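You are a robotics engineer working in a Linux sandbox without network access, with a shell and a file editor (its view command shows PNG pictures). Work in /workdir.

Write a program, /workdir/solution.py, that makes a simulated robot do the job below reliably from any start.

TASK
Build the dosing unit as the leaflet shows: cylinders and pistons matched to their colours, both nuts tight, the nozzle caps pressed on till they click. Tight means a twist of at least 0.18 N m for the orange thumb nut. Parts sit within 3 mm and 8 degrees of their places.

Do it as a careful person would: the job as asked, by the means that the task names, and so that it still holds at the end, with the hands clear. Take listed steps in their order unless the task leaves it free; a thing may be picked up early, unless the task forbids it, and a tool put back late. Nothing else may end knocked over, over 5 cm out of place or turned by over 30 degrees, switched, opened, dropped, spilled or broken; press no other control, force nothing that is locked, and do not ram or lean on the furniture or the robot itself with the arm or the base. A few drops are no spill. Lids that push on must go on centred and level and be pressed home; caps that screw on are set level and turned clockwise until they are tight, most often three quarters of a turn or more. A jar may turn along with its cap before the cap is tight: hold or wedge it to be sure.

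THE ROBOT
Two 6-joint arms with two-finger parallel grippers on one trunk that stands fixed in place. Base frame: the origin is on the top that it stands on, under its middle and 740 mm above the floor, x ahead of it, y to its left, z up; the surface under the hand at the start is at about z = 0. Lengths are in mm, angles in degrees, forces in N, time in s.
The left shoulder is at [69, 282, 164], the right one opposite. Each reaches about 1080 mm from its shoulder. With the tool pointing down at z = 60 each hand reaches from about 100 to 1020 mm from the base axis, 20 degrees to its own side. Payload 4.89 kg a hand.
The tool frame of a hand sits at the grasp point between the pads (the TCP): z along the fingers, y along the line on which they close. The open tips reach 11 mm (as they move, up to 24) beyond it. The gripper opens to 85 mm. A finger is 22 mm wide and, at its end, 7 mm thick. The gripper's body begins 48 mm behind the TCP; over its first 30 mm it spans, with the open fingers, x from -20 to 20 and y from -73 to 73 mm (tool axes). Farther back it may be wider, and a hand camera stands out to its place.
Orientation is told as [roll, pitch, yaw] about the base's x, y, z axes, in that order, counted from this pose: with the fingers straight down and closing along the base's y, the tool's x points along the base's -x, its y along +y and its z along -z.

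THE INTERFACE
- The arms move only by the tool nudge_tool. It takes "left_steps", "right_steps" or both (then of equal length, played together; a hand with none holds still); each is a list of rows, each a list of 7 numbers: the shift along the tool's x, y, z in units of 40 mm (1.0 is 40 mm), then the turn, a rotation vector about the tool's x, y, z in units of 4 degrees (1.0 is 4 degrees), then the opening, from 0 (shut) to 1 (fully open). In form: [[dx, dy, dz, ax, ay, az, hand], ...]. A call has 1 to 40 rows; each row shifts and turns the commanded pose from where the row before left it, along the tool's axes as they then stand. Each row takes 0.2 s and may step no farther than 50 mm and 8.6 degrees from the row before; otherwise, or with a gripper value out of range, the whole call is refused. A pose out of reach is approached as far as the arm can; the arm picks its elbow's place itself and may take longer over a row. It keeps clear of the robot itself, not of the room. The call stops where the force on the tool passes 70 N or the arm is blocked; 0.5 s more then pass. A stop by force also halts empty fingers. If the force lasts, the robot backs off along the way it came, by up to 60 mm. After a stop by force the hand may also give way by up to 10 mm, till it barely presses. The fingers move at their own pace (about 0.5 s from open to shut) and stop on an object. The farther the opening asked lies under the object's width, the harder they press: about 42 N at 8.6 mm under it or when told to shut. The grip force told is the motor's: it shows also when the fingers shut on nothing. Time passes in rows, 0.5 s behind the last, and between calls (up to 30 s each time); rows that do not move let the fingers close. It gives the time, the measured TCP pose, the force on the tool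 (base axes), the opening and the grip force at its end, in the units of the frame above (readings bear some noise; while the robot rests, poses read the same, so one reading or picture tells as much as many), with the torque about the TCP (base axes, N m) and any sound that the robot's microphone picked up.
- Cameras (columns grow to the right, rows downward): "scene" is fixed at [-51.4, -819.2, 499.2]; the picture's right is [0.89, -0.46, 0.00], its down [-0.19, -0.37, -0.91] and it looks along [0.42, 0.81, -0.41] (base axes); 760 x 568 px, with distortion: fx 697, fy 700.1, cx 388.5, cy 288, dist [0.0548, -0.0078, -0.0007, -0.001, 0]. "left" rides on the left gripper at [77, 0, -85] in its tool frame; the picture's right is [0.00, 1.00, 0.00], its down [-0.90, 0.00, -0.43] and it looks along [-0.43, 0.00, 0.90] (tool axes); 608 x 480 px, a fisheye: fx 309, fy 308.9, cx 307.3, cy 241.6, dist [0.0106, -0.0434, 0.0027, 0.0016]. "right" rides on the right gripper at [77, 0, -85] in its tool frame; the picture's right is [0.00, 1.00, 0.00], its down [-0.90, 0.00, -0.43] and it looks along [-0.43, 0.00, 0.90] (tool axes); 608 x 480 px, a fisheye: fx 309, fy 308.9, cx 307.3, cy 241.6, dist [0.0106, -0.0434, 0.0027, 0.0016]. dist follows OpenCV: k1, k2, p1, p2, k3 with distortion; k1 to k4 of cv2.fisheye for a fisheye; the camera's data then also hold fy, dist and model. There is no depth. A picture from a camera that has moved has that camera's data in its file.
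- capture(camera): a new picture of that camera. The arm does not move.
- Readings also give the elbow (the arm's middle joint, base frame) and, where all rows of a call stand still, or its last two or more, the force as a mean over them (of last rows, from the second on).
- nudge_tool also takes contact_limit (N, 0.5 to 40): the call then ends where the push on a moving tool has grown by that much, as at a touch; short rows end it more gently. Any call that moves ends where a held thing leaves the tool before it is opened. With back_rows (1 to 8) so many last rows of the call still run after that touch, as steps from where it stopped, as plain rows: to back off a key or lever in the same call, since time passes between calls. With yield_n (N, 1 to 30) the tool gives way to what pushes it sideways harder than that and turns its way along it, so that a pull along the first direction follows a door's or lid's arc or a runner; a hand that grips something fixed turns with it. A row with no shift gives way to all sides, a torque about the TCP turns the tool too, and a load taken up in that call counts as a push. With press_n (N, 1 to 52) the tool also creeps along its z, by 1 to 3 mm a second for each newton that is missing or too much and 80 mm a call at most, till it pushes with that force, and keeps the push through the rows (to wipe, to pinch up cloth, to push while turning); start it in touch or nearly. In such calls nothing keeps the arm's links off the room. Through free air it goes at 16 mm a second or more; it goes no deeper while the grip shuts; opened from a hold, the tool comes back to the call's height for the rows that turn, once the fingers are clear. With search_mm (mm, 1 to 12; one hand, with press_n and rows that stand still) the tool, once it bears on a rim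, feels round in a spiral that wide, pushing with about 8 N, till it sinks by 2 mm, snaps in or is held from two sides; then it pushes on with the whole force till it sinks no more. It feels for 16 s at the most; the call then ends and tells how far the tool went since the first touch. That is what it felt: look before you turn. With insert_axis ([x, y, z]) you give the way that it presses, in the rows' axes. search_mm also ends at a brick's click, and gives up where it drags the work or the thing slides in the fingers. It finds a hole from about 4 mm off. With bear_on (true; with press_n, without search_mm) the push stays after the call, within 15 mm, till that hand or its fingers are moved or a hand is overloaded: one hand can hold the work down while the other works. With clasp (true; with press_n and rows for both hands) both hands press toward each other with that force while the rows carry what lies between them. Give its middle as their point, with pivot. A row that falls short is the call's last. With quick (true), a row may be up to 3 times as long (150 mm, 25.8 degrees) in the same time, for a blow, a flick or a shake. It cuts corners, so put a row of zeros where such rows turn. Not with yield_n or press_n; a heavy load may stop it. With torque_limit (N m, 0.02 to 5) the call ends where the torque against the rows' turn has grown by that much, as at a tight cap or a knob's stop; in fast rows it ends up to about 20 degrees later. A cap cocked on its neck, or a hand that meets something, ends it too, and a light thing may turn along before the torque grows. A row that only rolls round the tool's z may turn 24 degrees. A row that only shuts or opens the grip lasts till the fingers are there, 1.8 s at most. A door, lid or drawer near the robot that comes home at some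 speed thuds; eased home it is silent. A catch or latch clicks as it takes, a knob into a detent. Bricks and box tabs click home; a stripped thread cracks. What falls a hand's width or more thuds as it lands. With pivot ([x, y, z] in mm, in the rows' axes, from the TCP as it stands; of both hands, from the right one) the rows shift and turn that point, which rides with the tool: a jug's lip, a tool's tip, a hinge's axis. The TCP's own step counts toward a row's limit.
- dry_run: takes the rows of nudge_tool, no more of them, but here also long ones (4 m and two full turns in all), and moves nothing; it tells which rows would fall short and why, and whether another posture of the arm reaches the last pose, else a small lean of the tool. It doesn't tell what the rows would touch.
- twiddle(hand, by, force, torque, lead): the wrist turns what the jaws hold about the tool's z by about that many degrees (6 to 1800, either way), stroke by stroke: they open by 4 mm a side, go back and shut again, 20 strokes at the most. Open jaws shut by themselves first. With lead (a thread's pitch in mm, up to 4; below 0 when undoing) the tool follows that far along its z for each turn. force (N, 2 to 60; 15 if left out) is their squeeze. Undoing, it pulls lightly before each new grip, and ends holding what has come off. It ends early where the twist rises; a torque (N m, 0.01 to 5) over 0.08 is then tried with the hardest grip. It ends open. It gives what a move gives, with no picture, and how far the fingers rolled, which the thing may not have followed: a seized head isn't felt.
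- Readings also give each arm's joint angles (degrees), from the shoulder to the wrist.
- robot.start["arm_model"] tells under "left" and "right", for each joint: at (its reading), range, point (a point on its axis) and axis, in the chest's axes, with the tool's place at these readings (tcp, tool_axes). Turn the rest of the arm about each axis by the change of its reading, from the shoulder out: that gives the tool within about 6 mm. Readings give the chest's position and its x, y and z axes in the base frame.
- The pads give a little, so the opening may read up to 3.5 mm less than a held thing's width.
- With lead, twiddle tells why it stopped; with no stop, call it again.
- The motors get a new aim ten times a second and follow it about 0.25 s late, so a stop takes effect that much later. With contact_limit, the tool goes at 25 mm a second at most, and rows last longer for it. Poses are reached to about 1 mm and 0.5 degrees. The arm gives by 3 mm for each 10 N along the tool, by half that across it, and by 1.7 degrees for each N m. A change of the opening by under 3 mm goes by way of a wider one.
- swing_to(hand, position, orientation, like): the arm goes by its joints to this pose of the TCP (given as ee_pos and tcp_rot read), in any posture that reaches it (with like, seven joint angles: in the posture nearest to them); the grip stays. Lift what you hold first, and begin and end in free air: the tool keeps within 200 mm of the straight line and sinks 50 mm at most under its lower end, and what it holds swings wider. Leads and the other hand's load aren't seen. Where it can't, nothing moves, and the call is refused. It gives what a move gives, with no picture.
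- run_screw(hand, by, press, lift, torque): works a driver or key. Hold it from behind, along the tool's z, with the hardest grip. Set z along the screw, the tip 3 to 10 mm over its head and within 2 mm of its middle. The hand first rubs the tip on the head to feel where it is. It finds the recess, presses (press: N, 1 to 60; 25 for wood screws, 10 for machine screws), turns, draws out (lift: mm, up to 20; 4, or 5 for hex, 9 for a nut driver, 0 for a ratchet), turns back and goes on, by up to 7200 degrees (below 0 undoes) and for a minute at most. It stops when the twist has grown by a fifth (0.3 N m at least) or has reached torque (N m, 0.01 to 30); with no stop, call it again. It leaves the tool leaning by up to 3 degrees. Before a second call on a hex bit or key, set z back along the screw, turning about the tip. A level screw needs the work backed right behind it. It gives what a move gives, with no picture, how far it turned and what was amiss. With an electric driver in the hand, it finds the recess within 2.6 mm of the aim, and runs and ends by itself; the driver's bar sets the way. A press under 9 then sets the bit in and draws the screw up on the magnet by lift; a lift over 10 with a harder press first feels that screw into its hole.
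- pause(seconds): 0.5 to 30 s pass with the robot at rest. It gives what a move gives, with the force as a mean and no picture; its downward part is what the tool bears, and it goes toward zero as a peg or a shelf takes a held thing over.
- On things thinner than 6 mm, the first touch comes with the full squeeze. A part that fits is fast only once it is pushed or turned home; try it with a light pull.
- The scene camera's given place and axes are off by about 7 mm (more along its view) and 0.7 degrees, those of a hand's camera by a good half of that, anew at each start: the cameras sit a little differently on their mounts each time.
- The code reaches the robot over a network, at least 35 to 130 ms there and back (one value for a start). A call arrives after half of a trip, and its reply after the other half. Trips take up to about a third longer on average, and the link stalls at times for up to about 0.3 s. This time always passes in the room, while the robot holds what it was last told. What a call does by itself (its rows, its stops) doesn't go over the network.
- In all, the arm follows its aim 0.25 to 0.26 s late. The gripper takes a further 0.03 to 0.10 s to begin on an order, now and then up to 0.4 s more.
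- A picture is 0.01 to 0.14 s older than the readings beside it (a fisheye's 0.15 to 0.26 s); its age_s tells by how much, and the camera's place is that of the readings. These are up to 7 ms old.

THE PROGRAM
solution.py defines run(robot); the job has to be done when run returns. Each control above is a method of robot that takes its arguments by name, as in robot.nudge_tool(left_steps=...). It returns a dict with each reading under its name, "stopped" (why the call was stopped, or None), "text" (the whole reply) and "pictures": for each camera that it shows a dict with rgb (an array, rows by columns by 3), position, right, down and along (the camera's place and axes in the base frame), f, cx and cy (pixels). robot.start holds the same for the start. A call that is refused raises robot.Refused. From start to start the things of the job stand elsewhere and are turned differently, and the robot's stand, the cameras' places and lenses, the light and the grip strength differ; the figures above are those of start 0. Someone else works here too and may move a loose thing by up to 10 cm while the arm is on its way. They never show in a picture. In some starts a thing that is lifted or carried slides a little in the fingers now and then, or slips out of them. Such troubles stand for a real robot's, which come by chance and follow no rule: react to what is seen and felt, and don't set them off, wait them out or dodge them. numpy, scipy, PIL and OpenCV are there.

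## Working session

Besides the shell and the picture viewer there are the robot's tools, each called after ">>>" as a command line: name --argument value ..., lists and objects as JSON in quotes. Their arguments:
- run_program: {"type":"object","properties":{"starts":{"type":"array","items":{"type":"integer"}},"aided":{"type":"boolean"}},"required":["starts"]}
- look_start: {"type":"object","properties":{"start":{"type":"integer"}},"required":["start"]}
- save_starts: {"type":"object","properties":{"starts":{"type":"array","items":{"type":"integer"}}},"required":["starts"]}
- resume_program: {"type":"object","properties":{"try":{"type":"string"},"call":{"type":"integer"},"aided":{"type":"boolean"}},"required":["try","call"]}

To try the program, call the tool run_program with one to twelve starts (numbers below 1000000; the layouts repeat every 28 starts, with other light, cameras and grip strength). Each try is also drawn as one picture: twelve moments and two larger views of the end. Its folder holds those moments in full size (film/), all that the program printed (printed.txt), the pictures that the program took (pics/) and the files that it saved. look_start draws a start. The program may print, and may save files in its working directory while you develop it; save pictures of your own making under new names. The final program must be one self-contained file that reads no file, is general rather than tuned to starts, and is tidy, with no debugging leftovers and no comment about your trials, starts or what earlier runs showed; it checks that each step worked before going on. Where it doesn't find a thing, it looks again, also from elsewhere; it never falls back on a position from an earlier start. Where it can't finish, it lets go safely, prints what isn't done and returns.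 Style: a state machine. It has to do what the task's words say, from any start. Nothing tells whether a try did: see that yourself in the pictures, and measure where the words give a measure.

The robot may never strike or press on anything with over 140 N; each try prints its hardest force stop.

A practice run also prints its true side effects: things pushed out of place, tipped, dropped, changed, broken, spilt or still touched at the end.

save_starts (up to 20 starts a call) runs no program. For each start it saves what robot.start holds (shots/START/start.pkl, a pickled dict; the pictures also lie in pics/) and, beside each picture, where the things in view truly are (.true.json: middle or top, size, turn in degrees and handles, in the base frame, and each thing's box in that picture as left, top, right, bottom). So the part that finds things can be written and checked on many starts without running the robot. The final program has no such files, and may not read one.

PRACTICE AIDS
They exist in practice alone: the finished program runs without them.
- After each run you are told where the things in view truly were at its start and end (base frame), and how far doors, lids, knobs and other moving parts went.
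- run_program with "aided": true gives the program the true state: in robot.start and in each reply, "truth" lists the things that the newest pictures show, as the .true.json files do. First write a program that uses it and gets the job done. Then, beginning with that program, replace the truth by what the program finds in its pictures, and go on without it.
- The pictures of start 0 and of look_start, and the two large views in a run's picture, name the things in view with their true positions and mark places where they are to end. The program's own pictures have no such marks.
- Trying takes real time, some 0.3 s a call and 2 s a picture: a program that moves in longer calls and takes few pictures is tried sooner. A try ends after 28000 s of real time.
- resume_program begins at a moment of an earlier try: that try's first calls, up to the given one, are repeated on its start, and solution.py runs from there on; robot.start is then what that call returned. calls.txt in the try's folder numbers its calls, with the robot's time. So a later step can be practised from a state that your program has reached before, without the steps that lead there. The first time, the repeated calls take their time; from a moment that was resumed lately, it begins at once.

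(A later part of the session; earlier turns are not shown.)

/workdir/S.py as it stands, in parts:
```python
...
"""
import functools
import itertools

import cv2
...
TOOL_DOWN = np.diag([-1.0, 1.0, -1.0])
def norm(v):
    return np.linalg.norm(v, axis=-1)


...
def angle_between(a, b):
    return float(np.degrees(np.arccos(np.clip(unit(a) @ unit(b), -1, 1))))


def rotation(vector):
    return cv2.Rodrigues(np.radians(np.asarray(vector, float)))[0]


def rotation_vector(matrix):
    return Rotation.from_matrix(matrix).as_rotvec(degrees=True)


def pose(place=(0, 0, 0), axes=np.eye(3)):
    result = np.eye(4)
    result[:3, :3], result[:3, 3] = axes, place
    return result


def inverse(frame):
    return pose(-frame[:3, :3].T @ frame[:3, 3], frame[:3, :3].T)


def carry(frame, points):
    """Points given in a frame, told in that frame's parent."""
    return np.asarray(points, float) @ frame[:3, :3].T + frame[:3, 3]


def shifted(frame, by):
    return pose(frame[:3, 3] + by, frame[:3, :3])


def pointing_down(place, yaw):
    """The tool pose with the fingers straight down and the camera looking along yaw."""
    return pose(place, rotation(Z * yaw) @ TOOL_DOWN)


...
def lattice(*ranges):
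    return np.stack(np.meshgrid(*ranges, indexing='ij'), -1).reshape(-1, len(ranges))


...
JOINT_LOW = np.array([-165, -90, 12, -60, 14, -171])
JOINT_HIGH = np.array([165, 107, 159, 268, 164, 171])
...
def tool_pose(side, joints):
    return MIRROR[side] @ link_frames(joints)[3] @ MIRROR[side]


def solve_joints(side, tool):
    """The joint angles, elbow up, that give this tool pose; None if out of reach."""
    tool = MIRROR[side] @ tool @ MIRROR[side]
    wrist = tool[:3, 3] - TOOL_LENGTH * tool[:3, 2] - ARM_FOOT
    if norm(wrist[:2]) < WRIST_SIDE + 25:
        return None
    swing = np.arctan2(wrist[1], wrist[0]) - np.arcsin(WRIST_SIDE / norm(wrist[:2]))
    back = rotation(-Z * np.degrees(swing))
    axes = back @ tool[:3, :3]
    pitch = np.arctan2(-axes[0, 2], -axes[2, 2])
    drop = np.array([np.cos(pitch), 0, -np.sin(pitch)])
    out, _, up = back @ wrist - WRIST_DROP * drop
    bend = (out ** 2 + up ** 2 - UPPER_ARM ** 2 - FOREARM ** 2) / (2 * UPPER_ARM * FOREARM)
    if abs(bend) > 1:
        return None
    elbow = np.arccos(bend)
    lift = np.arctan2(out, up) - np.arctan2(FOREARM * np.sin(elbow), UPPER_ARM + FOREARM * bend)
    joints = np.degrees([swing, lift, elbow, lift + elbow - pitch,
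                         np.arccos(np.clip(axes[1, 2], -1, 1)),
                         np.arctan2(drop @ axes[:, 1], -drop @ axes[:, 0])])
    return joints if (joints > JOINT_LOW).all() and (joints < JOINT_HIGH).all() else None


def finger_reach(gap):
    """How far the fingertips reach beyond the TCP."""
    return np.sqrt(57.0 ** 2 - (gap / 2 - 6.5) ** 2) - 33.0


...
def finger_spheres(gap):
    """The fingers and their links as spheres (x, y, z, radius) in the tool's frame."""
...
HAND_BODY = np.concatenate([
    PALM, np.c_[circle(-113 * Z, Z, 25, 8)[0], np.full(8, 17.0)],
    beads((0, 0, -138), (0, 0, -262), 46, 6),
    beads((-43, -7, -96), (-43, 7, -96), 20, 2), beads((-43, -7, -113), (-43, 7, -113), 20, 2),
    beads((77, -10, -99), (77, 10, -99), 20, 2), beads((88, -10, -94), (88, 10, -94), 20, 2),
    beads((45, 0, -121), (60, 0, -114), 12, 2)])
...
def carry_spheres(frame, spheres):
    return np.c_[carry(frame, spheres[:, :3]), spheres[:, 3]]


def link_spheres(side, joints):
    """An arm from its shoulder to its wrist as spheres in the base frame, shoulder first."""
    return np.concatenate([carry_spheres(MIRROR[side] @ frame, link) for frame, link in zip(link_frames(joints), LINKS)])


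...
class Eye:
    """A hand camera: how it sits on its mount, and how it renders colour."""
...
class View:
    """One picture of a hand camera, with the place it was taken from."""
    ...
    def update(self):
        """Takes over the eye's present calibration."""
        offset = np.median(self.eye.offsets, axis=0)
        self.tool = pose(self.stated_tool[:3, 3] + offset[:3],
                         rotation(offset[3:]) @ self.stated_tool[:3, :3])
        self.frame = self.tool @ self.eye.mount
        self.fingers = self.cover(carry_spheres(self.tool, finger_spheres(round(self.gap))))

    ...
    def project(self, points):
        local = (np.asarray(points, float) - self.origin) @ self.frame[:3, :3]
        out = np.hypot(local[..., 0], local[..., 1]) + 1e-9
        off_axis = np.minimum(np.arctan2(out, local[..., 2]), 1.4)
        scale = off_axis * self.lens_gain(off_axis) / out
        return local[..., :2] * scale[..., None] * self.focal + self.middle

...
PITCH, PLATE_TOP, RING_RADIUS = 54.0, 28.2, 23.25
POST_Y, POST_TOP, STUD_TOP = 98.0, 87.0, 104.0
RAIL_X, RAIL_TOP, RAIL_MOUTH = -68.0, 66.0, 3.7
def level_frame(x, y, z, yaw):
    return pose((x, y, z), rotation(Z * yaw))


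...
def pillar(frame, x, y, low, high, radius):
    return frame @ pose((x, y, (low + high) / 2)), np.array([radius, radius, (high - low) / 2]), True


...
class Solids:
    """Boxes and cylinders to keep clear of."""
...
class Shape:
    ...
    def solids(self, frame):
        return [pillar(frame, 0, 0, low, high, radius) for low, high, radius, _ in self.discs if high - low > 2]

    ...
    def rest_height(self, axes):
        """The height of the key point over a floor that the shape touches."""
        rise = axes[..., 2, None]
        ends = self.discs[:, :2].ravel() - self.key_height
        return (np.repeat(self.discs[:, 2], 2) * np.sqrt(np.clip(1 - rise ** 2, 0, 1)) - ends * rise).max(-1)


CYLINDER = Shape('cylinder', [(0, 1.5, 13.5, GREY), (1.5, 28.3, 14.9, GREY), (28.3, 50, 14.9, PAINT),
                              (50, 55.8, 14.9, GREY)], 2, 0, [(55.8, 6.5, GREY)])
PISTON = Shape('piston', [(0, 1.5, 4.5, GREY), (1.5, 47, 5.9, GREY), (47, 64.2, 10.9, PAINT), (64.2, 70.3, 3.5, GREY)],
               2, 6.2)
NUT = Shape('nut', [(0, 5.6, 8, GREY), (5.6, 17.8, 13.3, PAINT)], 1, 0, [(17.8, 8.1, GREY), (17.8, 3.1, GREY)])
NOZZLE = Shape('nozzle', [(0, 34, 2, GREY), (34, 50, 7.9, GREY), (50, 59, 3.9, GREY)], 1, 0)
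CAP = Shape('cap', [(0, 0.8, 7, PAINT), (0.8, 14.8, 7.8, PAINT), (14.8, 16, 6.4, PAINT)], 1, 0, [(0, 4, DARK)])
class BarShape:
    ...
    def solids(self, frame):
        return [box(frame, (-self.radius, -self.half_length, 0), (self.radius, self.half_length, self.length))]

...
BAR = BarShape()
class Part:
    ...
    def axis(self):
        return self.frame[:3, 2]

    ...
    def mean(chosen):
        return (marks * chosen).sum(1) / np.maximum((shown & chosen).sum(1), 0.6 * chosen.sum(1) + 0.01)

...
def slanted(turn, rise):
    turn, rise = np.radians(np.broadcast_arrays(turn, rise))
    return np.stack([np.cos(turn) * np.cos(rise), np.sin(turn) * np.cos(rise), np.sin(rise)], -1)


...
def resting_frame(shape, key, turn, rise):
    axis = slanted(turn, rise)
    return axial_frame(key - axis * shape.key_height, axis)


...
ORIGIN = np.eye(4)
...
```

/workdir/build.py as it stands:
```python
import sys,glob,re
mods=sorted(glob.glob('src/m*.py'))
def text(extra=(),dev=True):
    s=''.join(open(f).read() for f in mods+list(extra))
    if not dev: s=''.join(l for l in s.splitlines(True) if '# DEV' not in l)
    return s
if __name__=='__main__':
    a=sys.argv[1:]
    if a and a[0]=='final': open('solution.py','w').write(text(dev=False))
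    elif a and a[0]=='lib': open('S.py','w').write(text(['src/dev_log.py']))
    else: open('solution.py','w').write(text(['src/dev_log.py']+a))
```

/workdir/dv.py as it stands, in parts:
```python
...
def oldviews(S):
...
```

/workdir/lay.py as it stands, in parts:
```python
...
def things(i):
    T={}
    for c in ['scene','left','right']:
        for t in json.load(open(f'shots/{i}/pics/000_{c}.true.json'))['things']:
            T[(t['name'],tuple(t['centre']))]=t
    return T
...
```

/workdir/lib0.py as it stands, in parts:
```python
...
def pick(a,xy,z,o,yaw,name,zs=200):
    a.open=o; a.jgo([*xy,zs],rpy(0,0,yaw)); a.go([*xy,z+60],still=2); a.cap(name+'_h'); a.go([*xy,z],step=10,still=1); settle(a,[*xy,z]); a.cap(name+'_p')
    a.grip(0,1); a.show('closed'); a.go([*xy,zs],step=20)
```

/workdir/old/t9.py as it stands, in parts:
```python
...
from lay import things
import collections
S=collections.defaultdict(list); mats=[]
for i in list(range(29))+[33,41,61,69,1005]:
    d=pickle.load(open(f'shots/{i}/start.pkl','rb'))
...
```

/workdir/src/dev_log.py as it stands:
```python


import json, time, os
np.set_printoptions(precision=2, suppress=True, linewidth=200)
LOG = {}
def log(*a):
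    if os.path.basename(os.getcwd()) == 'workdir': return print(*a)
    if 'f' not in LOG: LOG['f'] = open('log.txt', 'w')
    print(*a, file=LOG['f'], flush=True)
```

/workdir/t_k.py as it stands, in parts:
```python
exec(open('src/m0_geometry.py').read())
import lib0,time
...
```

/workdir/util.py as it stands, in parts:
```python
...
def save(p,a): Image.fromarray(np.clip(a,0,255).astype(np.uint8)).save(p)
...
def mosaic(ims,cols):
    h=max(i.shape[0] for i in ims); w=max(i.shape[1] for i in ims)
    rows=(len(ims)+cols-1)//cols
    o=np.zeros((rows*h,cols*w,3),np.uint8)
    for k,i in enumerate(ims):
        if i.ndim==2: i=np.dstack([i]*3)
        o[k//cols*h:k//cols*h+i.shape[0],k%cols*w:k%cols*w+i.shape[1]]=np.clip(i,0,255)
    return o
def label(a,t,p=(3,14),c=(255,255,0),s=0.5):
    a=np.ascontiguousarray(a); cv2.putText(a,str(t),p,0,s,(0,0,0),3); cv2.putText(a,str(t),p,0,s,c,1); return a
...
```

```bash
cd /workdir && cat lib0.py | head -80; ls runs/009_start0/*.pkl | head -60 | xargs -n1 basename | tr '\n' ' '; ls runs/010_start0 runs/011_start0 | tr '\n' ' '; tail -30 runs/010_start0/printed.txt | cut -c1-400; tail -20 runs/010_start0/log.txt 2>/dev/null| cut -c1-600
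```

```text
import numpy as np, cv2, pickle, time
from scipy.spatial.transform import Rotation as Rot
np.set_printoptions(precision=2,suppress=True)
R0=np.diag([-1.,1.,-1.])
CAM=np.array([77,0,-85.])
LOG=None
def log(*a):
    global LOG
    if LOG is None: LOG=open('log.txt','w')
    print(*a,file=LOG,flush=True)
def rpy(r,p,y): return Rot.from_euler('xyz',[r,p,y],degrees=True).as_matrix()@R0
def torpy(R): return Rot.from_matrix(R@R0.T).as_euler('xyz',degrees=True)
class Arm:
    def __init__(s,robot,side,sh):
        s.r=robot; s.side=side; s.sh=sh; s.open=min(1,s.g('finger_gap')/85); s.sync()
    def sync(s): s.cp=s.p; s.cR=s.R
    def g(s,k): return s.sh['last'][s.side+'_'+k]
    @property
    def p(s): return np.array(s.g('ee_pos'),float)
    @property
    def R(s): return rpy(*s.g('tcp_rot'))
    def rows(s,p,R,step=40,ang=8):
        p0=s.cp; Ra=s.cR
        rv=Rot.from_matrix(Ra.T@R).as_rotvec(degrees=True); d=np.array(p,float)-p0
        n=max(1,int(np.ceil(max(np.linalg.norm(d)/step,np.linalg.norm(rv)/ang))))
        out=[];Rk=Ra
        for k in range(n):
            out.append([*(Rk.T@d/n/40),*(rv/n/4),s.open])
            Rk=Rk@Rot.from_rotvec(rv/n,degrees=True).as_matrix()
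        return [[float(v) for v in r] for r in out]
    def send(s,rows,**kw):
        for i in range(0,len(rows),40):
            r=s.r.nudge_tool(**{s.side+'_steps':rows[i:i+40]},**kw); s.sh['last']=r
            if r['stopped']: break
        return r
    def go(s,p,R=None,step=40,ang=8,hand=None,still=0,**kw):
        if hand is not None: s.open=hand
        R=s.cR if R is None else R
        r=s.send(s.rows(p,R,step,ang)+[[0,0,0,0,0,0,s.open]]*still,**kw)
        s.cp=np.array(p,float); s.cR=R
        if r['stopped'] or np.linalg.norm(s.p-s.cp)>6: s.sync()
        return r
    def swing(s,p,R,**kw):
        r=s.r.swing_to(hand=s.side,position=[float(v) for v in p],orientation=[float(v) for v in torpy(R)],**kw); s.sh['last']=r
        s.cp=np.array(p,float); s.cR=R; return r
    def grip(s,o,n=1):
        s.open=o; return s.send([[0,0,0,0,0,0,o]]*n)
    def show(s,t=''):
        r=s.sh['last']
        log(t,r['t'],s.side,s.g('ee_pos'),s.g('tcp_rot'),'F',s.g('force'),'T',s.g('wrist_torque'),'gap',s.g('finger_gap'),s.g('grasp_force'),(r['stopped'] or '')[:95],{k:v for k,v in r.items() if not k.startswith(('left_','right_','chest')) and 'joints allow' not in k and k not in('text','pictures','t','stopped','truth','arm_model')})
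    def cap(s,name=None,cam=None):
        r=s.r.capture(camera=cam or s.side)
        if name: 
            d=dict(r); d['read']={k:v for k,v in s.sh['last'].items() if k not in('pictures','text','truth')}
            pickle.dump(d,open(name+'.pkl','wb'))
        return r
    def camto(s,c,R,**kw): return s.go(np.array(c)-R@CAM,R,still=2,**kw)
    def camswing(s,c,R): s.swing(np.array(c)-R@CAM,R); s.grip(s.open,2)
def lookR(c,t,up):
    "tool rotation whose camera at c looks at t; picture top toward up"
    a=np.array(t,float)-c; a/=np.linalg.norm(a); d=-np.array(up,float); d-=a*(a@d); d/=np.linalg.norm(d); r=np.cross(d,a)
    Mt=np.array([[0,1,0],[-.9026,0,-.4305],[-.4305,0,.9026]])
    U,_,V=np.linalg.svd(np.array([r,d,a]).T@Mt); return U@V
def rx(a): c,s=np.cos(a),np.sin(a); return np.array([[1,0,0],[0,c,-s],[0,s,c]])
def ry(a): c,s=np.cos(a),np.sin(a); return np.array([[c,0,s],[0,1,0],[-s,0,c]])
def rz(a): c,s=np.cos(a),np.sin(a); return np.array([[c,-s,0],[s,c,0],[0,0,1]])
def fk(side,q):
    M=np.diag([1,1. if side=='right' else -1,1]); q=np.radians(q); a=q[1]+q[2]-q[3]
    w=ry(q[1])@[0,0,425]+ry(q[1]+q[2])@[0,0,392]+ry(a)@[100,134,0]
    R=rz(q[0])@ry(a)@rx(-q[4])@ry(q[5])@np.array([[-1,0,0],[0,0,1],[0,1,0.]])
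    return M@([60,-420,164]+rz(q[0])@w+242*R[:,2]),M@R@M
def ik(side,p,R):
    M=np.diag([1,1. if side=='right' else -1,1]); R=M@R@M; W=M@p-242*R[:,2]-[60,-420,164]
    q1=np.arctan2(W[1],W[0])-np.arcsin(134/np.hypot(*W[:2])); W=rz(-q1)@W; R=rz(-q1)@R
    q5=np.arccos(R[1,2]); a=np.arctan2(-R[0,2],-R[2,2]); e=ry(a)[:,0]; W=W-100*e
    q3=np.arccos((W[0]**2+W[2]**2-425**2-392**2)/(2*425*392)); q2=np.arctan2(W[0],W[2])-np.arctan2(392*np.sin(q3),425+392*np.cos(q3))
    return np.degrees([q1,q2,q3,q2+q3-a,q5,np.arctan2(e@R[:,1],-e@R[:,0])])
def jgo(s,p,R):
    q0=ik(s.side,s.cp,s.cR); q1=ik(s.side,np.array(p,float),R); rows=[]
    n=int(np.ceil(max(np.abs(q1-q0).max()/6,np.linalg.norm(np.array(p)-s.cp)/35,1)))
cyl_o.pkl cyl_s.pkl cylg_h.pkl cylg_p.pkl cylg_t.pkl cylr_h.pkl cylr_p.pkl cylr_t.pkl cyly_h.pkl cyly_p.pkl cyly_t.pkl done3.pkl pis_o.pkl pis_s.pkl pisg_h.pkl pisg_p.pkl pisg_t.pkl pisr_h.pkl pisr_p.pkl pisr_t.pkl pisy_h.pkl pisy_p.pkl pisy_t.pkl s0.pkl s1.pkl s2.pkl s3.pkl s4.pkl runs/010_start0: bar_d.pkl bar_h.pkl bar_p.pkl bar_t.pkl calls.txt film film.png log.txt nut1_d.pkl nut1_h.pkl nut1_p.pkl nut1_t.pkl nut1_w0.pkl nut1_w1.pkl nut1_w2.pkl nut1_w3.pkl nut1_w4.pkl nut2_d.pkl nut2_h.pkl nut2_p.pkl nut2_t.pkl nut2_w0.pkl nut2_w1.pkl pics printed.txt solution.py  runs/011_start0: calls.txt cap_d.pkl cap_h.pkl cap_p.pkl cap_t.pkl film film.png laid.pkl log.txt n45_d.pkl n45_h.pkl n45_l.pkl n45_o.pkl n45_o2.pkl n45_o3.pkl n45_p.pkl n45_s0.pkl n45_s2.pkl n45_t.pkl noz_h.pkl noz_l.pkl noz_p.pkl pics printed.txt solution.py 0]
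left_finger_gap: 41.7
left_grasp_force: 0.2
left_joint angles: [49.1, 35.4, 0.0, 76.1, 112.3, 89.8, -150.6]
left_elbow: [217.0, 229.7, 508.5]
right_ee_pos: [350.0, -330.6, 249.5]
right_tcp_rot: [0.0, 0.0, 0.2]
right_force: [0.6, -0.1, 0.7]
right_mean force: [-0.21, -0.08, -0.11]
right_wrist_torque: [0.0, -0.04, 0.01]
right_finger_gap: 37.9
right_grasp_force: 0.0
right_joint angles: [-9.1, -30.9, 0.0, 126.3, 95.5, 90.0, -9.4]
right_elbow: [-154.4, -375.9, 528.6]
chest position: [0.0, 0.2, 163.9]
chest axes: [[1.0, 0.0, 0.0], [0.0, 1.0, 0.0], [0.0, 0.0, 1.0]]
fingers rolled: 1100.0
strokes: 7
twiddle 619.6 left [424.8, -208.1, 124.9] [-0.2, -0.3, -142.5] F [0.0, 0.7, 0.3] T [0.01, -0.03, 0.0] gap 41.7 0.0 the twist at the wrist rose to the torque asked for {'fingers rolled': 1031.0, 'strokes': 8}
446.2091164588928
```

```bash
cd /workdir && cat > x.py <<'E'
import S
from S import *
from dv import *
get=oldviews(S)
import glob
ims=[]
for f in sorted(glob.glob('runs/009*/*.pkl')):
    n=os.path.basename(f)[:-4]
    if not (n.startswith('bar') or n.startswith('nut')): continue
    try: v=get(n)
    except Exception as e: continue
    a,b=np.meshgrid(np.arange(60,-60,-.5),np.arange(130,-130,-.5),indexing='ij')
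    P=np.dstack([a+261,b-53,a*0+12]); m=v.project(P).astype(np.float32)
    ims.append(label(np.clip(cv2.remap(v.image,m[...,0],m[...,1],cv2.INTER_CUBIC)*1.4,0,255).astype(np.uint8),n))
save('v/m.png',mosaic(ims[:9],3))
E
python3 x.py
```

```text
6 [  -1.18    3.66    3.48    0.1     0.36   -0.15  425.01 -110.07    0.08    0.08] 0.13488871384158485
6 [  -4.22   -0.04    2.3    -0.04    0.28    0.04  424.82 -109.97   -0.01    0.16] 0.1544638811016834Traceback (most recent call last):
  File "/workdir/x.py", line 15, in <module>
    save('v/m.png',mosaic(ims[:9],3))
                   ~~~~~~^^^^^^^^^^^
  File "/workdir/util.py", line 7, in mosaic
    h=max(i.shape[0] for i in ims); w=max(i.shape[1] for i in ims)
ValueError: max() iterable argument is empty
```

View /workdir/v/m.png

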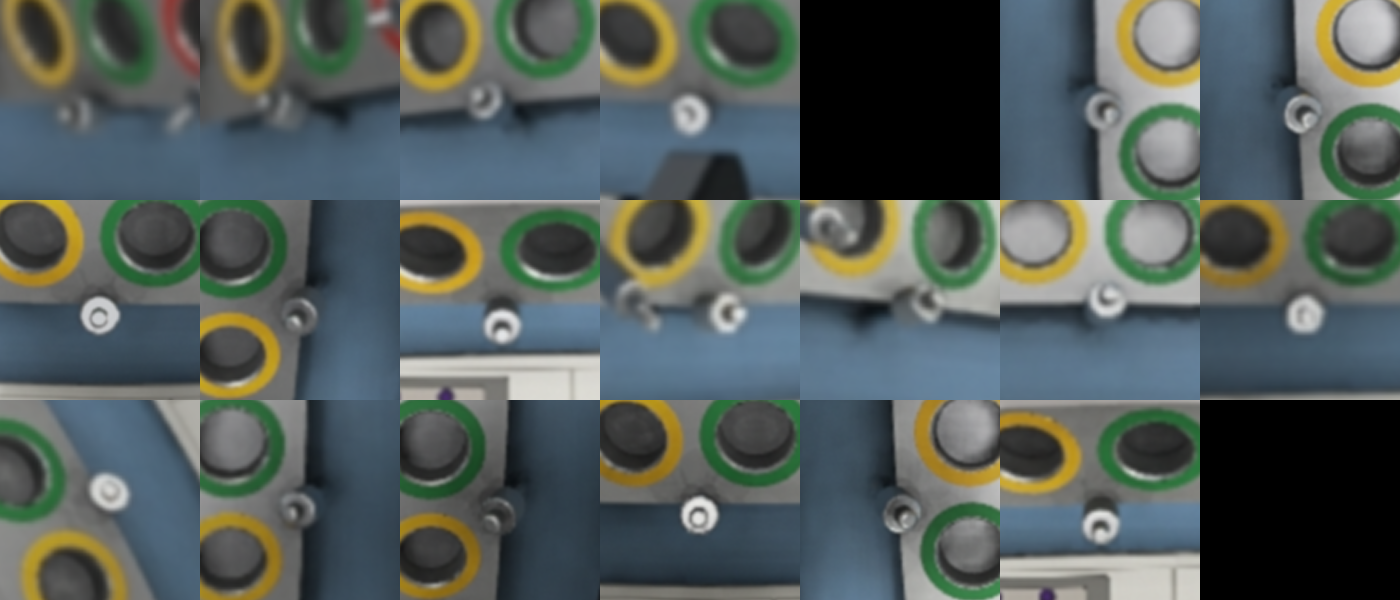

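```bash
cd /workdir && sed -i "s/009\*/010*/; s/get(n)/get(n,'010')/; s/ims\[:9\],3/ims[:6],2/" x.py && python3 x.py >/dev/null; grep -h -v '^\(left_\|right_\|chest\)' runs/010_start0/log.txt runs/011_start0/log.txt | cut -c1-250 | grep -i 'twid\|contact\|push\|snap\|stop' | head -24
```

```text
down 295.3 right [424.8, -109.6, 104.3] [-0.3, 0.0, 89.9] F [0.0, 0.0, 1.4] T [0.08, 0.02, 0.06] gap 26.0 41.6 stopped in row 14 (right hand): the force on the tool changed by as much as was asked; the comm {'stopped in row 14 (right hand)': "the for
down 326.1 left [425.2, -12.0, 126.9] [0.2, 0.1, 0.0] F [-0.5, -0.6, 1.3] T [0.03, 0.02, -0.03] gap 28.0 41.5 stopped in row 8 (left hand): the force on the tool changed by as much as was asked; the comman {'stopped in row 8 (left hand)': "the force 
twiddle 344.5 left [424.7, -12.0, 126.1] [0.4, 0.0, 180.0] F [-0.3, -0.7, -0.6] T [0.02, -0.03, -0.05] gap 41.5 0.0  {'fingers rolled': 360.0, 'strokes': 3}
twiddle 371.3 left [425.0, -12.0, 125.5] [0.0, 0.0, 180.0] F [-0.7, 0.3, -0.6] T [-0.06, 0.0, -0.01] gap 41.5 0.1  {'fingers rolled': 360.0, 'strokes': 3}
twiddle 397.8 left [425.0, -12.1, 124.7] [-0.2, -0.2, 180.0] F [-0.5, -0.2, 0.0] T [0.0, 0.0, 0.02] gap 41.5 0.0  {'fingers rolled': 360.0, 'strokes': 3}
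twiddle 424.6 left [425.1, -12.0, 123.6] [0.0, 0.1, -179.7] F [0.0, 0.0, -0.3] T [0.01, 0.0, 0.02] gap 41.5 0.0  {'fingers rolled': 360.0, 'strokes': 3}
twiddle 450.8 left [425.1, -11.9, 122.7] [0.4, 0.3, -180.0] F [-0.3, 0.1, 0.9] T [0.04, 0.02, -0.04] gap 41.5 0.1  {'fingers rolled': 360.0, 'strokes': 3}
down 481.8 left [424.9, -207.9, 128.3] [0.1, 0.0, 0.1] F [0.1, -0.1, 0.2] T [-0.03, -0.02, -0.01] gap 28.2 42.2 stopped in row 6 (left hand): the force on the tool changed by as much as was asked; the comman {'stopped in row 6 (left hand)': "the forc
twiddle 543.1 left [425.7, -208.0, 125.9] [0.6, 0.6, 160.3] F [0.2, 0.6, -0.7] T [-0.01, 0.0, 0.0] gap 41.7 0.2  {'fingers rolled': 1100.0, 'strokes': 7}
twiddle 619.6 left [424.8, -208.1, 124.9] [-0.2, -0.3, -142.5] F [0.0, 0.7, 0.3] T [0.01, -0.03, 0.0] gap 41.7 0.0 the twist at the wrist rose to the torque asked for {'fingers rolled': 1031.0, 'strokes': 8}
lay 23.1 left [199.8, 58.7, 26.3] [-0.1, -0.3, 59.8] F [0.1, -0.7, 0.0] T [0.02, -0.02, 0.02] gap 16.2 42.0 stopped in row 7 (left hand): the force on the tool changed by as much as was asked; the comman {'stopped in row 7 (left hand)': "the force on
down (1.5, 0) 62.8 left [341.7, -46.3, 115.8] [-0.4, -44.8, -29.5] F [0.6, -0.5, 0.1] T [-0.05, 0.02, -0.01] gap 15.7 41.9 stopped in row 8 (left hand): the force on the tool changed by as much as was asked; the comman {'stopped in row 8 (left hand)'
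down (0, 2.2) 88.2 left [341.3, -45.5, 117.3] [-0.6, -45.2, -29.2] F [0.5, 0.6, -0.4] T [0.02, 0.06, 0.02] gap 15.7 41.2 stopped in row 3 (left hand): the force on the tool changed by as much as was asked; the comman {'stopped in row 3 (left hand)': 
down (-3, 0) 116.0 left [338.2, -46.7, 117.7] [1.4, -45.2, -31.3] F [-0.9, -0.7, -0.9] T [0.02, 0.04, -0.04] gap 16.0 41.5 stopped in row 6 (left hand): the force on the tool changed by as much as was asked; the comman {'stopped in row 6 (left hand)'
search 120.5 left [338.3, -46.2, 90.7] [1.0, -45.8, -30.8] F [1.0, 0.6, 1.9] T [0.01, 0.05, -0.02] gap 16.0 41.7 stopped in row 3 (left hand): it sank and bears again, or is held from two sides; the commanded {'the left tool went since the first touc
down 125.5 left [340.3, -46.7, 118.7] [1.0, -45.9, -30.8] F [0.0, 0.6, -0.7] T [0.03, 0.05, 0.02] gap 15.5 41.6 stopped in row 3 (left hand): the force on the tool changed by as much as was asked; the comman {'stopped in row 3 (left hand)': "the forc
touch 163.4 right [356.1, -56.2, 110.3] [0.0, 0.1, -0.1] F [-0.3, -0.4, 0.1] T [-0.02, -0.01, 0.01] gap 16.1 41.9 stopped in row 15 (right hand): the force on the tool changed by as much as was asked; the comm {'heard': 'snap', 'stopped in row 15 (ri
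```

View /workdir/v/m.png

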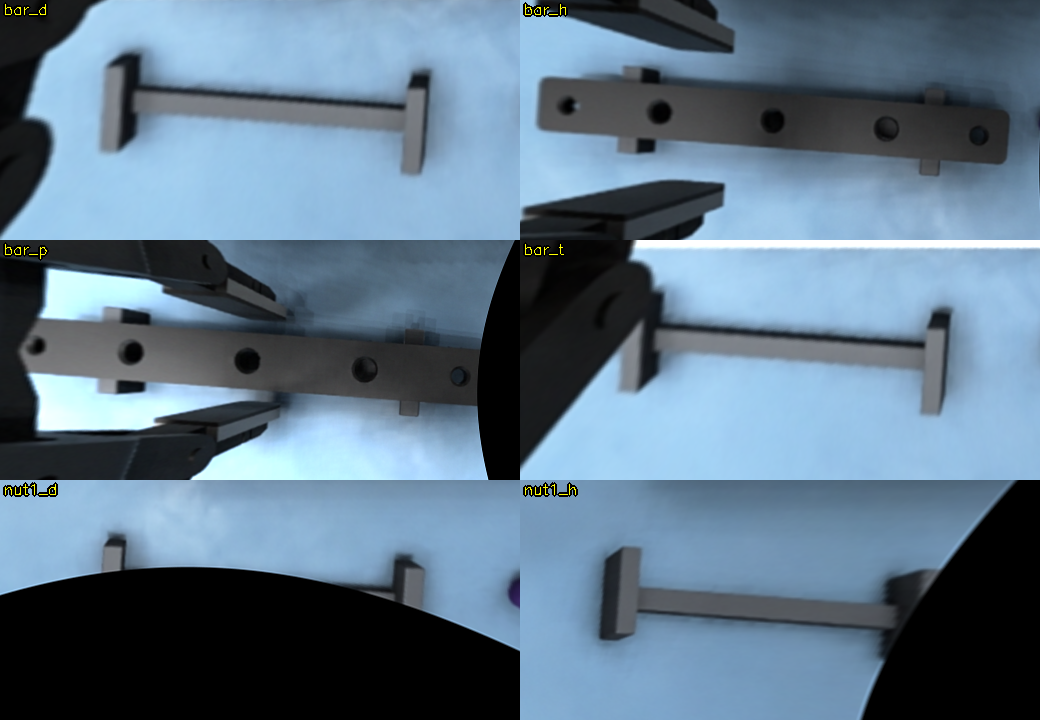

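```bash
cd /workdir && cat > src/m6_arm.py <<'E'


# ---------------------------------------------------------------- moving an arm

ROW_SHIFT, ROW_TURN, ROWS_PER_CALL, FULL_GAP = 44.0, 8.0, 40, 85.0


class Setback(Exception):
    """A step did not go as it should."""


def between(start, end, share):
    turn = rotation_vector(start[:3, :3].T @ end[:3, :3])
    return pose(start[:3, 3] + share * (end[:3, 3] - start[:3, 3]), start[:3, :3] @ rotation(share * turn))


def apart(first, second):
    """The shift and the turn between two poses."""
    step = inverse(first) @ second
    return norm(step[:3, 3]), norm(rotation_vector(step[:3, :3]))


def paced(way):
    """Poses along way(share), one to a row, that start and end gently."""
    shares = np.linspace(0, 1, 25)
    fine = [way(share) for share in shares]
    rows = np.cumsum([0] + [max(np.divide(apart(*pair), (ROW_SHIFT, ROW_TURN))) + 1e-6 for pair in zip(fine, fine[1:])])
    ramp = np.arange(1, 2 + int(rows[-1] + 4))
    pace = np.minimum(np.minimum(ramp, ramp[::-1]), 4)
    return [way(share) for share in np.interp(np.cumsum(pace) / pace.sum() * rows[-1], rows, shares)]


class Arm:
    """One arm with its gripper and its camera."""

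    def __init__(self, robot, side, readings):
        self.robot, self.side, self.readings = robot, side, readings
        self.eye = Eye()
        self.opening = 1.0

    @property
    def tool(self):
        turn = Rotation.from_euler('xyz', self.readings[self.side + '_tcp_rot'], degrees=True)
        return pose(self.readings[self.side + '_ee_pos'], turn.as_matrix() @ TOOL_DOWN)

    @property
    def joints(self):
        return np.delete(self.readings[self.side + '_joint angles'], 2).astype(float)

    @property
    def gap(self):
        return self.readings[self.side + '_finger_gap']

    @property
    def heard(self):
        return str(self.readings.get('heard', ''))

    def call(self, control, **arguments):
        """Uses one of the robot's controls; tells why it was stopped, or None."""
        try:
            reply = getattr(self.robot, control)(**arguments)
        except self.robot.Refused as refusal:
            raise Setback(f'the {self.side} arm refused a move: {refusal}') from refusal
        self.readings.clear()
        self.readings.update(reply)
        return reply['stopped']

    def play(self, poses, **options):
        """Leads the tool from where it is through some poses; tells why it was stopped, or None."""
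        steps = [inverse(before) @ after for before, after in zip([self.tool] + poses, poses)]
        rows = [np.r_[step[:3, 3] / 40, rotation_vector(step[:3, :3]) / 4, self.opening].tolist() for step in steps]
        for first in range(0, len(rows), ROWS_PER_CALL):
            stopped = self.call('nudge_tool', **{self.side + '_steps': rows[first:first + ROWS_PER_CALL]}, **options)
            if stopped:
                return stopped
        return None

    def glide(self, poses):
        """Plays poses that lie in free air."""
        stopped = self.play(poses + poses[-1:])
        if stopped or apart(self.tool, poses[-1])[0] > 12:
            raise Setback(f'the {self.side} arm did not get through: {stopped or "it fell short"}')

    def line_to(self, goal):
        start = self.tool
        self.glide(paced(lambda share: between(start, goal, share)))

    def sweep(self, stations):
        """Goes by the joints from one set of joint angles to the next."""
        poses = []
        for start, end in zip(stations, stations[1:]):
            if np.abs(end - start).max() > 0.1:
                poses += paced(lambda share: tool_pose(self.side, start + share * (end - start)))
        if poses:
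            self.glide(poses)

    def settle(self, goal, tolerance, point=np.zeros(3)):
        """Takes out what is left of the error in the tool's pose, judged at a point that rides with it."""
        for _ in range(5):
            if norm(carry(self.tool, point) - carry(goal, point)) < tolerance and apart(self.tool, goal)[1] < 2 * tolerance:
                break
            self.glide([goal])

    def feel_down(self, depths, push):
        """Lowers the tool to these depths, one to a row; tells whether something stopped it."""
        start = self.tool
        stopped = self.play([shifted(start, -Z * depth) for depth in depths], contact_limit=push)
        return stopped is not None

    def open_to(self, gap):
        self.opening = float(np.clip(gap / FULL_GAP, 0, 1))
        self.play([self.tool])

    def look(self):
        picture = self.robot.capture(camera=self.side)['pictures'][self.side]
        return View(self.eye, picture, self.tool, self.gap)
E
cat > src/m7_planning.py <<'E'


# ---------------------------------------------------------------- keeping clear

AMPLE = 20.0  # a clearance beyond which nothing is gained


def sphere_gap(first, second):
    return (norm(first[:, None, :3] - second[None, :, :3]) - first[:, 3, None] - second[:, 3]).min()


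def arm_solids(side, joints):
    spheres = np.r_[link_spheres(side, joints), carry_spheres(tool_pose(side, joints), np.r_[HAND_BODY, [[0, 0, -25, 60]]])]
    return [pillar(ORIGIN, x, y, z - radius, z + radius, radius) for x, y, z, radius in spheres]


class Room:
    """All that one arm has to keep clear of."""

    def __init__(self, side, solids):
        self.side, self.solids = side, Solids(solids)

    def clearance(self, tool, gap, load=None):
        """How freely the arm stands with its tool here; load is what it holds, as spheres in the tool's frame."""
        joints = solve_joints(self.side, tool)
        if joints is None:
            return -np.inf
        fingers, body = carry_spheres(tool, finger_spheres(round(gap))), carry_spheres(tool, HAND_BODY)
        links = link_spheres(self.side, joints)
        heights = [(spheres[:, 2] - spheres[:, 3]).min() for spheres in (fingers, body, links)]
        least = min(AMPLE, 8 * (heights[0] - 0.7), heights[1] - 4, heights[2] - 15)
        for spheres, reserve in ((fingers, 0), (body, 3), (links[3:], 8)):
            if least > 0:
                least = min(least, self.solids.clearance(spheres, AMPLE + reserve) - reserve)
        if least > 0:
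            least = min(least, sphere_gap(np.r_[body, fingers[::12]], links[:19]) - 10, sphere_gap(links[22:], links[:10]))
        if load is not None:
            load = carry_spheres(tool, load)
            least = min(least, self.solids.clearance(load), (load[:, 2] - load[:, 3]).min())
        return least

    def shaft(self, tool, gap, heights):
        """The least clearance at some heights above a tool pose."""
        least = AMPLE
        for height in heights:
            if least > 0:
                least = min(least, self.clearance(shifted(tool, Z * height), gap))
        return least

    def route(self, start, goal, gap, load=None):
        """Joint angles by way of which the arm gets freely from one tool pose to another; None if there are none."""
        first, last = (solve_joints(self.side, tool, slack=4) for tool in (start, goal))
        if first is None or last is None:
            return None
        ends = [(tool[:3, 3], max(-30, self.clearance(tool, gap, load))) for tool in (start, goal)]

        def is_free(one, other):
            count = 2 + int(np.abs(other - one) @ [0.8, 0.8, 0.6, 0.35, 0.3, 0.15])
            for share in sorted(np.arange(1, count + 1) / count, key=lambda share: (share * 7.3) % 1):
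                tool = tool_pose(self.side, one + share * (other - one))
                needed = min(AMPLE - 5, *(room - 1 + 0.1 * norm(tool[:3, 3] - place) for place, room in ends))
                if self.clearance(tool, gap, load) < needed:
                    return False
            return True

        def detours():
            yield []
            for height in (110, 150, 200, 260, 330, 400):
                raised = [solve_joints(self.side, shifted(tool, Z * max(0, height - tool[2, 3]))) for tool in (start, goal)]
                if all(joints is not None for joints in raised):
                    yield raised
            random = np.random.default_rng(0)
            for _ in range(150):
                raised = [solve_joints(self.side, shifted(tool, Z * random.uniform(0, 200) + random.normal(0, 25, 3)))
                          for tool in (start, goal)]
                middle = first + random.uniform(0.2, 0.8) * (last - first) + random.normal([0, -10, -10, 0, 0, 0], 20)
                if all(joints is not None for joints in raised):
                    yield [raised[0], middle.clip(JOINT_LOW + 1, JOINT_HIGH - 1), raised[1]]

        for detour in detours():
            stations = [first, *detour, last]
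            if all(is_free(*pair) for pair in zip(stations, stations[1:])):
                return stations
        return None


# ---------------------------------------------------------------- choosing a grip

Hold = collections.namedtuple('Hold', 'axes height width depth cost')
Seat = collections.namedtuple('Seat', 'mouth home drop push')
Target = collections.namedtuple('Target', 'frame mouth drop push')
Plan = collections.namedtuple('Plan', 'cost side park hold spin pick_gap target place_gap lift')

PAD = lattice(np.linspace(-11, 11, 45), [0], np.linspace(-36, 0, 73))
SLANTS = [0] + [sign * slant for slant in (15, 25, 35, 45, 55, 65, 75, 90, 105, 115, 135, 155) for sign in (1, -1)] + [180]
HOVER = 50.0  # how far above a grip the hand waits and looks
LEAST_CLEARANCE = 1.2


def side_holds(height, width, depth):
    """Holds across a part at some height along it, with the tool at each slant to its axis."""
    return [Hold(rotation(-Y * slant) @ np.diag([1.0, -1, -1]), height, width, depth, 0) for slant in SLANTS]


HOLDS = {CYLINDER: side_holds(47, 29.8, 10), PISTON: side_holds(56, 21.8, 8), BAR: side_holds(4, 26, 7)[:3],
         NUT: side_holds(11.5, 28, 7.5), CAP: side_holds(8, 16, 5.8), NOZZLE: side_holds(42, 16, 6.3)}
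END_HOLDS = [Hold(np.transpose([-Y * sign, Z * sign, -X]), NOZZLE.length / 2, NOZZLE.length, 5.5, 10) for sign in (1, -1)]

# The height of a part's lower end where it meets its place and when it is home, how far above
# that it may be let go, and the push (N) that tells that it is home.
SEATS = {CYLINDER: Seat(PLATE_TOP, 12, 4, 12), PISTON: Seat(68, 22, 12, 10), BAR: Seat(STUD_TOP, POST_TOP, 0, 10),
         NUT: Seat(STUD_TOP, 95, 0, 6), NOZZLE: Seat(RAIL_TOP, 32, 15, 5), CAP: Seat(91, 82.3, 0, 5)}


def spun(frame, angle):
    return frame @ pose(axes=rotation(Z * angle))


def spins(shape):
    return (90, 270) if shape is BAR else range(0, 360, 15)


def grip_pose(frame, hold):
    """The tool's pose for a hold on the part in this frame: the pads' lowest corners reach past its axis."""
    axes, point = frame[:3, :3] @ hold.axes, carry(frame, Z * hold.height)
    heights = PAD @ axes[2]
    on_pad = PAD[np.abs(heights - heights.min() - max(1, min(hold.depth, point[2] - 1.8))) < 0.6].mean(0)
    return pose(point - axes @ (on_pad + Z * finger_reach(hold.width)), axes)


def awkwardness(side, tool):
    """A cost for a leaning tool and for joints near their ends; inf if the tool can't be used so."""
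    joints = solve_joints(side, tool) if tool[2, 2] < -0.3 and abs(tool[2, 1]) < 0.3 else None
    if joints is None:
        return np.inf
    ends = np.minimum(joints - JOINT_LOW, JOINT_HIGH - joints)
    return (angle_between(tool[:3, 2], -Z) / 20) ** 2 + 20 * abs(tool[2, 1]) + abs(joints[5]) / 200 + (np.maximum(0, 20 - ends) / 10).sum()


def tightness(room, tool, width, margins, heights):
    """The cost of working with open fingers at a tool pose, and the best gap for it."""
    best = np.inf, None
    for margin in margins:
        if (margins[0] - margin) ** 2 / 2 < best[0]:
            clearance = room.shaft(tool, width + 2 * margin, heights)
            if clearance > LEAST_CLEARANCE:
                cost = (margins[0] - margin) ** 2 / 2 + max(0, 8 - clearance) ** 2 / 4
                best = min(best, (cost, width + 2 * margin))
    return best


def cheapest(options, rate, limit):
    """The best rating among options (first cost, ...); rate gives (further cost, ...) for each."""
    best = (limit,)
    for first_cost, *option in sorted(options, key=lambda option: option[0]):
        if first_cost < best[0]:
            further_cost, *result = rate(best[0] - first_cost, *option)
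            if first_cost + further_cost < best[0]:
                best = (first_cost + further_cost, *result)
    return best if len(best) > 1 else (np.inf,)


def plan_move(part, targets, holds, rooms, limit=np.inf):
    """The best way to take a part to one of some targets; None if there is none.

    rooms holds (cost, park, room) for each arm and each place where the other arm may wait.
    """
    def rate(limit, park, room, hold, picks):
        def rate_pick(_, spin, tool):
            cost, gap = tightness(room, tool, hold.width, (7, 4, 2.5), (0, 12, 28, HOVER))
            return cost, spin, gap, tool

        pick_cost, *pick = cheapest(picks, rate_pick, limit + min(picks, key=lambda pick: pick[0])[0])
        if not pick:
            return (np.inf,)
        spin, pick_gap, tool = pick
        held = inverse(spun(part.frame, spin)) @ tool

        def rate_place(_, target, lift):
            above = target.mouth - target.frame[2, 3] - lift + 25
            cost, gap = tightness(room, shifted(target.frame @ held, Z * lift), hold.width, (4, 2.5), (0, 12, 28, max(above, HOVER)))
            return cost, target, gap, lift

        places = [(awkwardness(room.side, target.frame @ held), target) for target in turned]
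        places = [(cost + lift / 3, target, lift) for cost, target in places for lift in np.arange(0, target.drop + 1, 3.0)]
        extra = pick_cost - min(pick[0] for pick in picks)
        place_cost, *place = cheapest(places, rate_place, limit - extra)
        return (extra + place_cost, room.side, park, hold, spin, pick_gap, *place)

    turned = [target._replace(frame=spun(target.frame, spin)) for target in targets for spin in spins(part.shape)]
    options = []
    for hold in holds:
        grips = [(spin, grip_pose(spun(part.frame, spin), hold)) for spin in spins(part.shape)
                 if (spun(part.frame, spin)[2, :3] @ hold.axes)[2] < -0.3]
        for cost, park, room in rooms:
            picks = [(awkwardness(room.side, tool), spin, tool) for spin, tool in grips]
            if picks:
                options.append((cost + hold.cost + min(pick[0] for pick in picks), park, room, hold, picks))
    best = cheapest(options, rate, limit)
    return Plan(*best) if np.isfinite(best[0]) else None
E
python3 - <<'E'
p='src/m0_geometry.py'; s=open(p).read()
s=s.replace("import functools\nimport itertools\n","import collections\nimport functools\n")
s=s.replace('''def solve_joints(side, tool):
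    """The joint angles, elbow up, that give this tool pose; None if out of reach."""''','''def solve_joints(side, tool, slack=0):
    """The joint angles, elbow up, that give this tool pose; None if out of reach."""''')
s=s.replace("(joints > JOINT_LOW).all() and (joints < JOINT_HIGH).all()","(joints > JOINT_LOW - slack).all() and (joints < JOINT_HIGH + slack).all()")
open(p,'w').write(s)
E
python3 build.py lib; cat > x.py <<'E'
import S
from S import *
import pickle
d=pickle.load(open('shots/0/start.pkl','rb'))
for s in ('left','right'):
    a=Arm(None,s,d); print(a.joints, solve_joints(s,a.tool), [j['range'] for j in d['arm_model'][s]['joints']] if 'joints' in d['arm_model'][s] else d['arm_model'][s].keys())
print(solve_joints('right',pointing_down((400,-500,400),-30)))
E
python3 x.py
```

```text
[-3.6 -3.3 94.  90.7 90.  -3.6] [-3.61 -3.33 93.99 90.66 90.   -3.61] dict_keys(['at', 'range', 'point', 'axis', 'slides', 'tcp', 'tool_axes'])
[ 1.6  4.8 85.6 90.4 90.   1.6] [ 1.62  4.82 85.57 90.39 90.    1.62] dict_keys(['at', 'range', 'point', 'axis', 'slides', 'tcp', 'tool_axes'])
[-35.8  -22.15  99.72  77.57  90.    -5.8 ]
```

```bash
cd /workdir && python3 - <<'E'
p='src/m7_planning.py'; s=open(p).read()
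a=s.index('def awkwardness')
s=s[:a]+'''def lean(axes):
    """A cost for a tool that does not point down; inf if it can't work so."""
    if axes[2, 2] > -0.3 or abs(axes[2, 1]) > 0.3:
        return np.inf
    return (angle_between(axes[:, 2], -Z) / 20) ** 2 + 20 * abs(axes[2, 1])


def strain(side, tool):
    """A cost for joints near their ends; inf if out of reach."""
    joints = solve_joints(side, tool)
    if joints is None:
        return np.inf
    ends = np.minimum(joints - JOINT_LOW, JOINT_HIGH - joints)
    return abs(joints[5]) / 200 + np.maximum(0, 20 - ends).sum() / 10


def freest(room, options, width, margins, limit):
    """Of some options (cost, tool, ...), the one where open fingers work best, as (cost, gap, tool, ...)."""
    best = None
    options = [(cost + strain(room.side, tool) + (margins[0] - margin) ** 2 / 2, width + 2 * margin, tool, *rest)
               for cost, tool, *rest in options if cost < limit for margin in margins]
    for cost, gap, tool, *rest in sorted(options, key=lambda option: option[0]):
        if cost + 0.3 > limit:
            break
        clearance = room.shaft(tool, gap)
        cost += max(0, 8 - clearance) ** 2 / 4
        if clearance > LEAST_CLEARANCE and cost < limit:
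            limit, best = cost, (cost, gap, tool, *rest)
    return best


def plan_move(part, targets, holds, rooms, limit=200.0):
    """The best way to take a part to one of some targets; None if none costs less than limit.

    rooms holds (cost, park, room) for each arm and each place where the other arm may wait.
    """
    sources = [(spin, spun(part.frame, spin)) for spin in spins(part.shape)]
    targets = [target._replace(frame=spun(target.frame, spin)) for target in targets for spin in spins(part.shape)]
    options = []
    for hold in holds:
        picks = [(lean(frame[:3, :3] @ hold.axes), spin, frame) for spin, frame in sources]
        places = [(lean(target.frame[:3, :3] @ hold.axes), target) for target in targets]
        least = [min(option[0] for option in group) for group in (picks, places)]
        options += [(cost + hold.cost, least, park, room, hold, picks, places) for cost, park, room in rooms]
    best = None
    for cost, least, park, room, hold, picks, places in sorted(options, key=lambda option: option[0] + sum(option[1])):
        if cost + sum(least) + 1 > limit:
            break
        picks = [(leaning, grip_pose(frame, hold), spin) for leaning, spin, frame in picks if leaning < limit]
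        pick = freest(room, picks, hold.width, (7, 4, 2.5), limit - cost - least[1])
        if pick is None:
            continue
        pick_cost, pick_gap, tool, spin = pick
        held = inverse(spun(part.frame, spin)) @ tool
        places = [(leaning + lift / 3, shifted(target.frame @ held, Z * lift), target, lift)
                  for leaning, target in places for lift in np.arange(0, target.drop + 1, 3.0)]
        place = freest(room, places, hold.width, (4, 2.5), limit - cost - pick_cost)
        if place is not None:
            place_cost, place_gap, _, target, lift = place
            limit = cost + pick_cost + place_cost
            best = Plan(limit, room.side, park, hold, spin, pick_gap, target, place_gap, lift)
    return best
'''
s=s.replace('''    def shaft(self, tool, gap, heights):
        """The least clearance at some heights above a tool pose."""
        least = AMPLE
        for height in heights:
            if least > 0:''','''    def shaft(self, tool, gap):
        """The least clearance on the way down to a tool pose."""
        least = AMPLE
        for height in (0, 12, 28, HOVER + 10):
            if least > 0:''')
s=s.replace("HOVER = 50.0  # how far above a grip the hand waits and looks\nLEAST_CLEARANCE = 1.2\n","")
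s=s.replace("AMPLE = 20.0  # a clearance beyond which nothing is gained\n","LEAST_CLEARANCE, AMPLE = 1.2, 20.0\nHOVER = 50.0  # how far above a grip the hand waits and looks\n")
s+='''

def staging_targets(part, spot):
    """Ways to put a part down at a spot, from which it is a step nearer to standing upright."""
    shape = part.shape
    if shape is BAR:
        frames = [level_frame(*spot, 0, yaw) for yaw in (0, 45, 90, 135)]
    else:
        stands = part.axis[2] > (0.9 if shape in (NOZZLE, PISTON) else -0.5) and shape is not NOZZLE
        ways = [(0, 90)] if stands else [(turn, shape.lying) for turn in range(0, 360, 45)]
        frames = [resting_frame(shape, np.r_[spot, shape.rest_height(slanted(*way))], *way) for way in ways]
    return [Target(frame, frame[2, 3], 3 * (abs(frame[2, 2]) < 0.5), 4) for frame in frames]
'''
open(p,'w').write(s)
E
python3 build.py lib; python3 - <<'E'
import json,glob,collections
c=collections.Counter()
for i in range(28):
    import sys; sys.path.insert(0,'/workdir')
    from lay import things
    T=things(i); n=collections.Counter(k[0] for k in T)
    print(i,sum(n.values()),{k:v for k,v in {'filling nozzle':3-n['filling nozzle'],'cap':3-n['purple nozzle cap'],'nut':2-n['orange thumb nut']}.items() if v},end='; ')
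print([ (k[0],t['centre'],t.get('size'),t['yaw']) for k,t in T.items() if 'leaf' in k[0] or 'base' in k[0]])
E
ls shots | tr '\n' ' '
```

```text
0 16 {}; 1 16 {}; 2 16 {}; 3 16 {}; 4 16 {}; 5 16 {}; 6 16 {}; 7 16 {}; 8 16 {}; 9 16 {}; 10 16 {}; 11 16 {}; 12 16 {}; 13 16 {}; 14 16 {}; 15 16 {}; 16 16 {}; 17 16 {}; 18 16 {}; 19 16 {}; 20 16 {}; 21 16 {}; 22 16 {}; 23 16 {}; 24 16 {}; 25 16 {}; 26 16 {}; 27 16 {}; [('leaflet', [568.0, -144.0, 133.0], [420.0, 193.0, 265.0], -92.0)]
0 1 10 1005 11 12 13 14 15 16 17 18 19 2 20 21 22 23 24 25 26 27 28 3 33 4 41 5 6 61 69 7 8 9 
```

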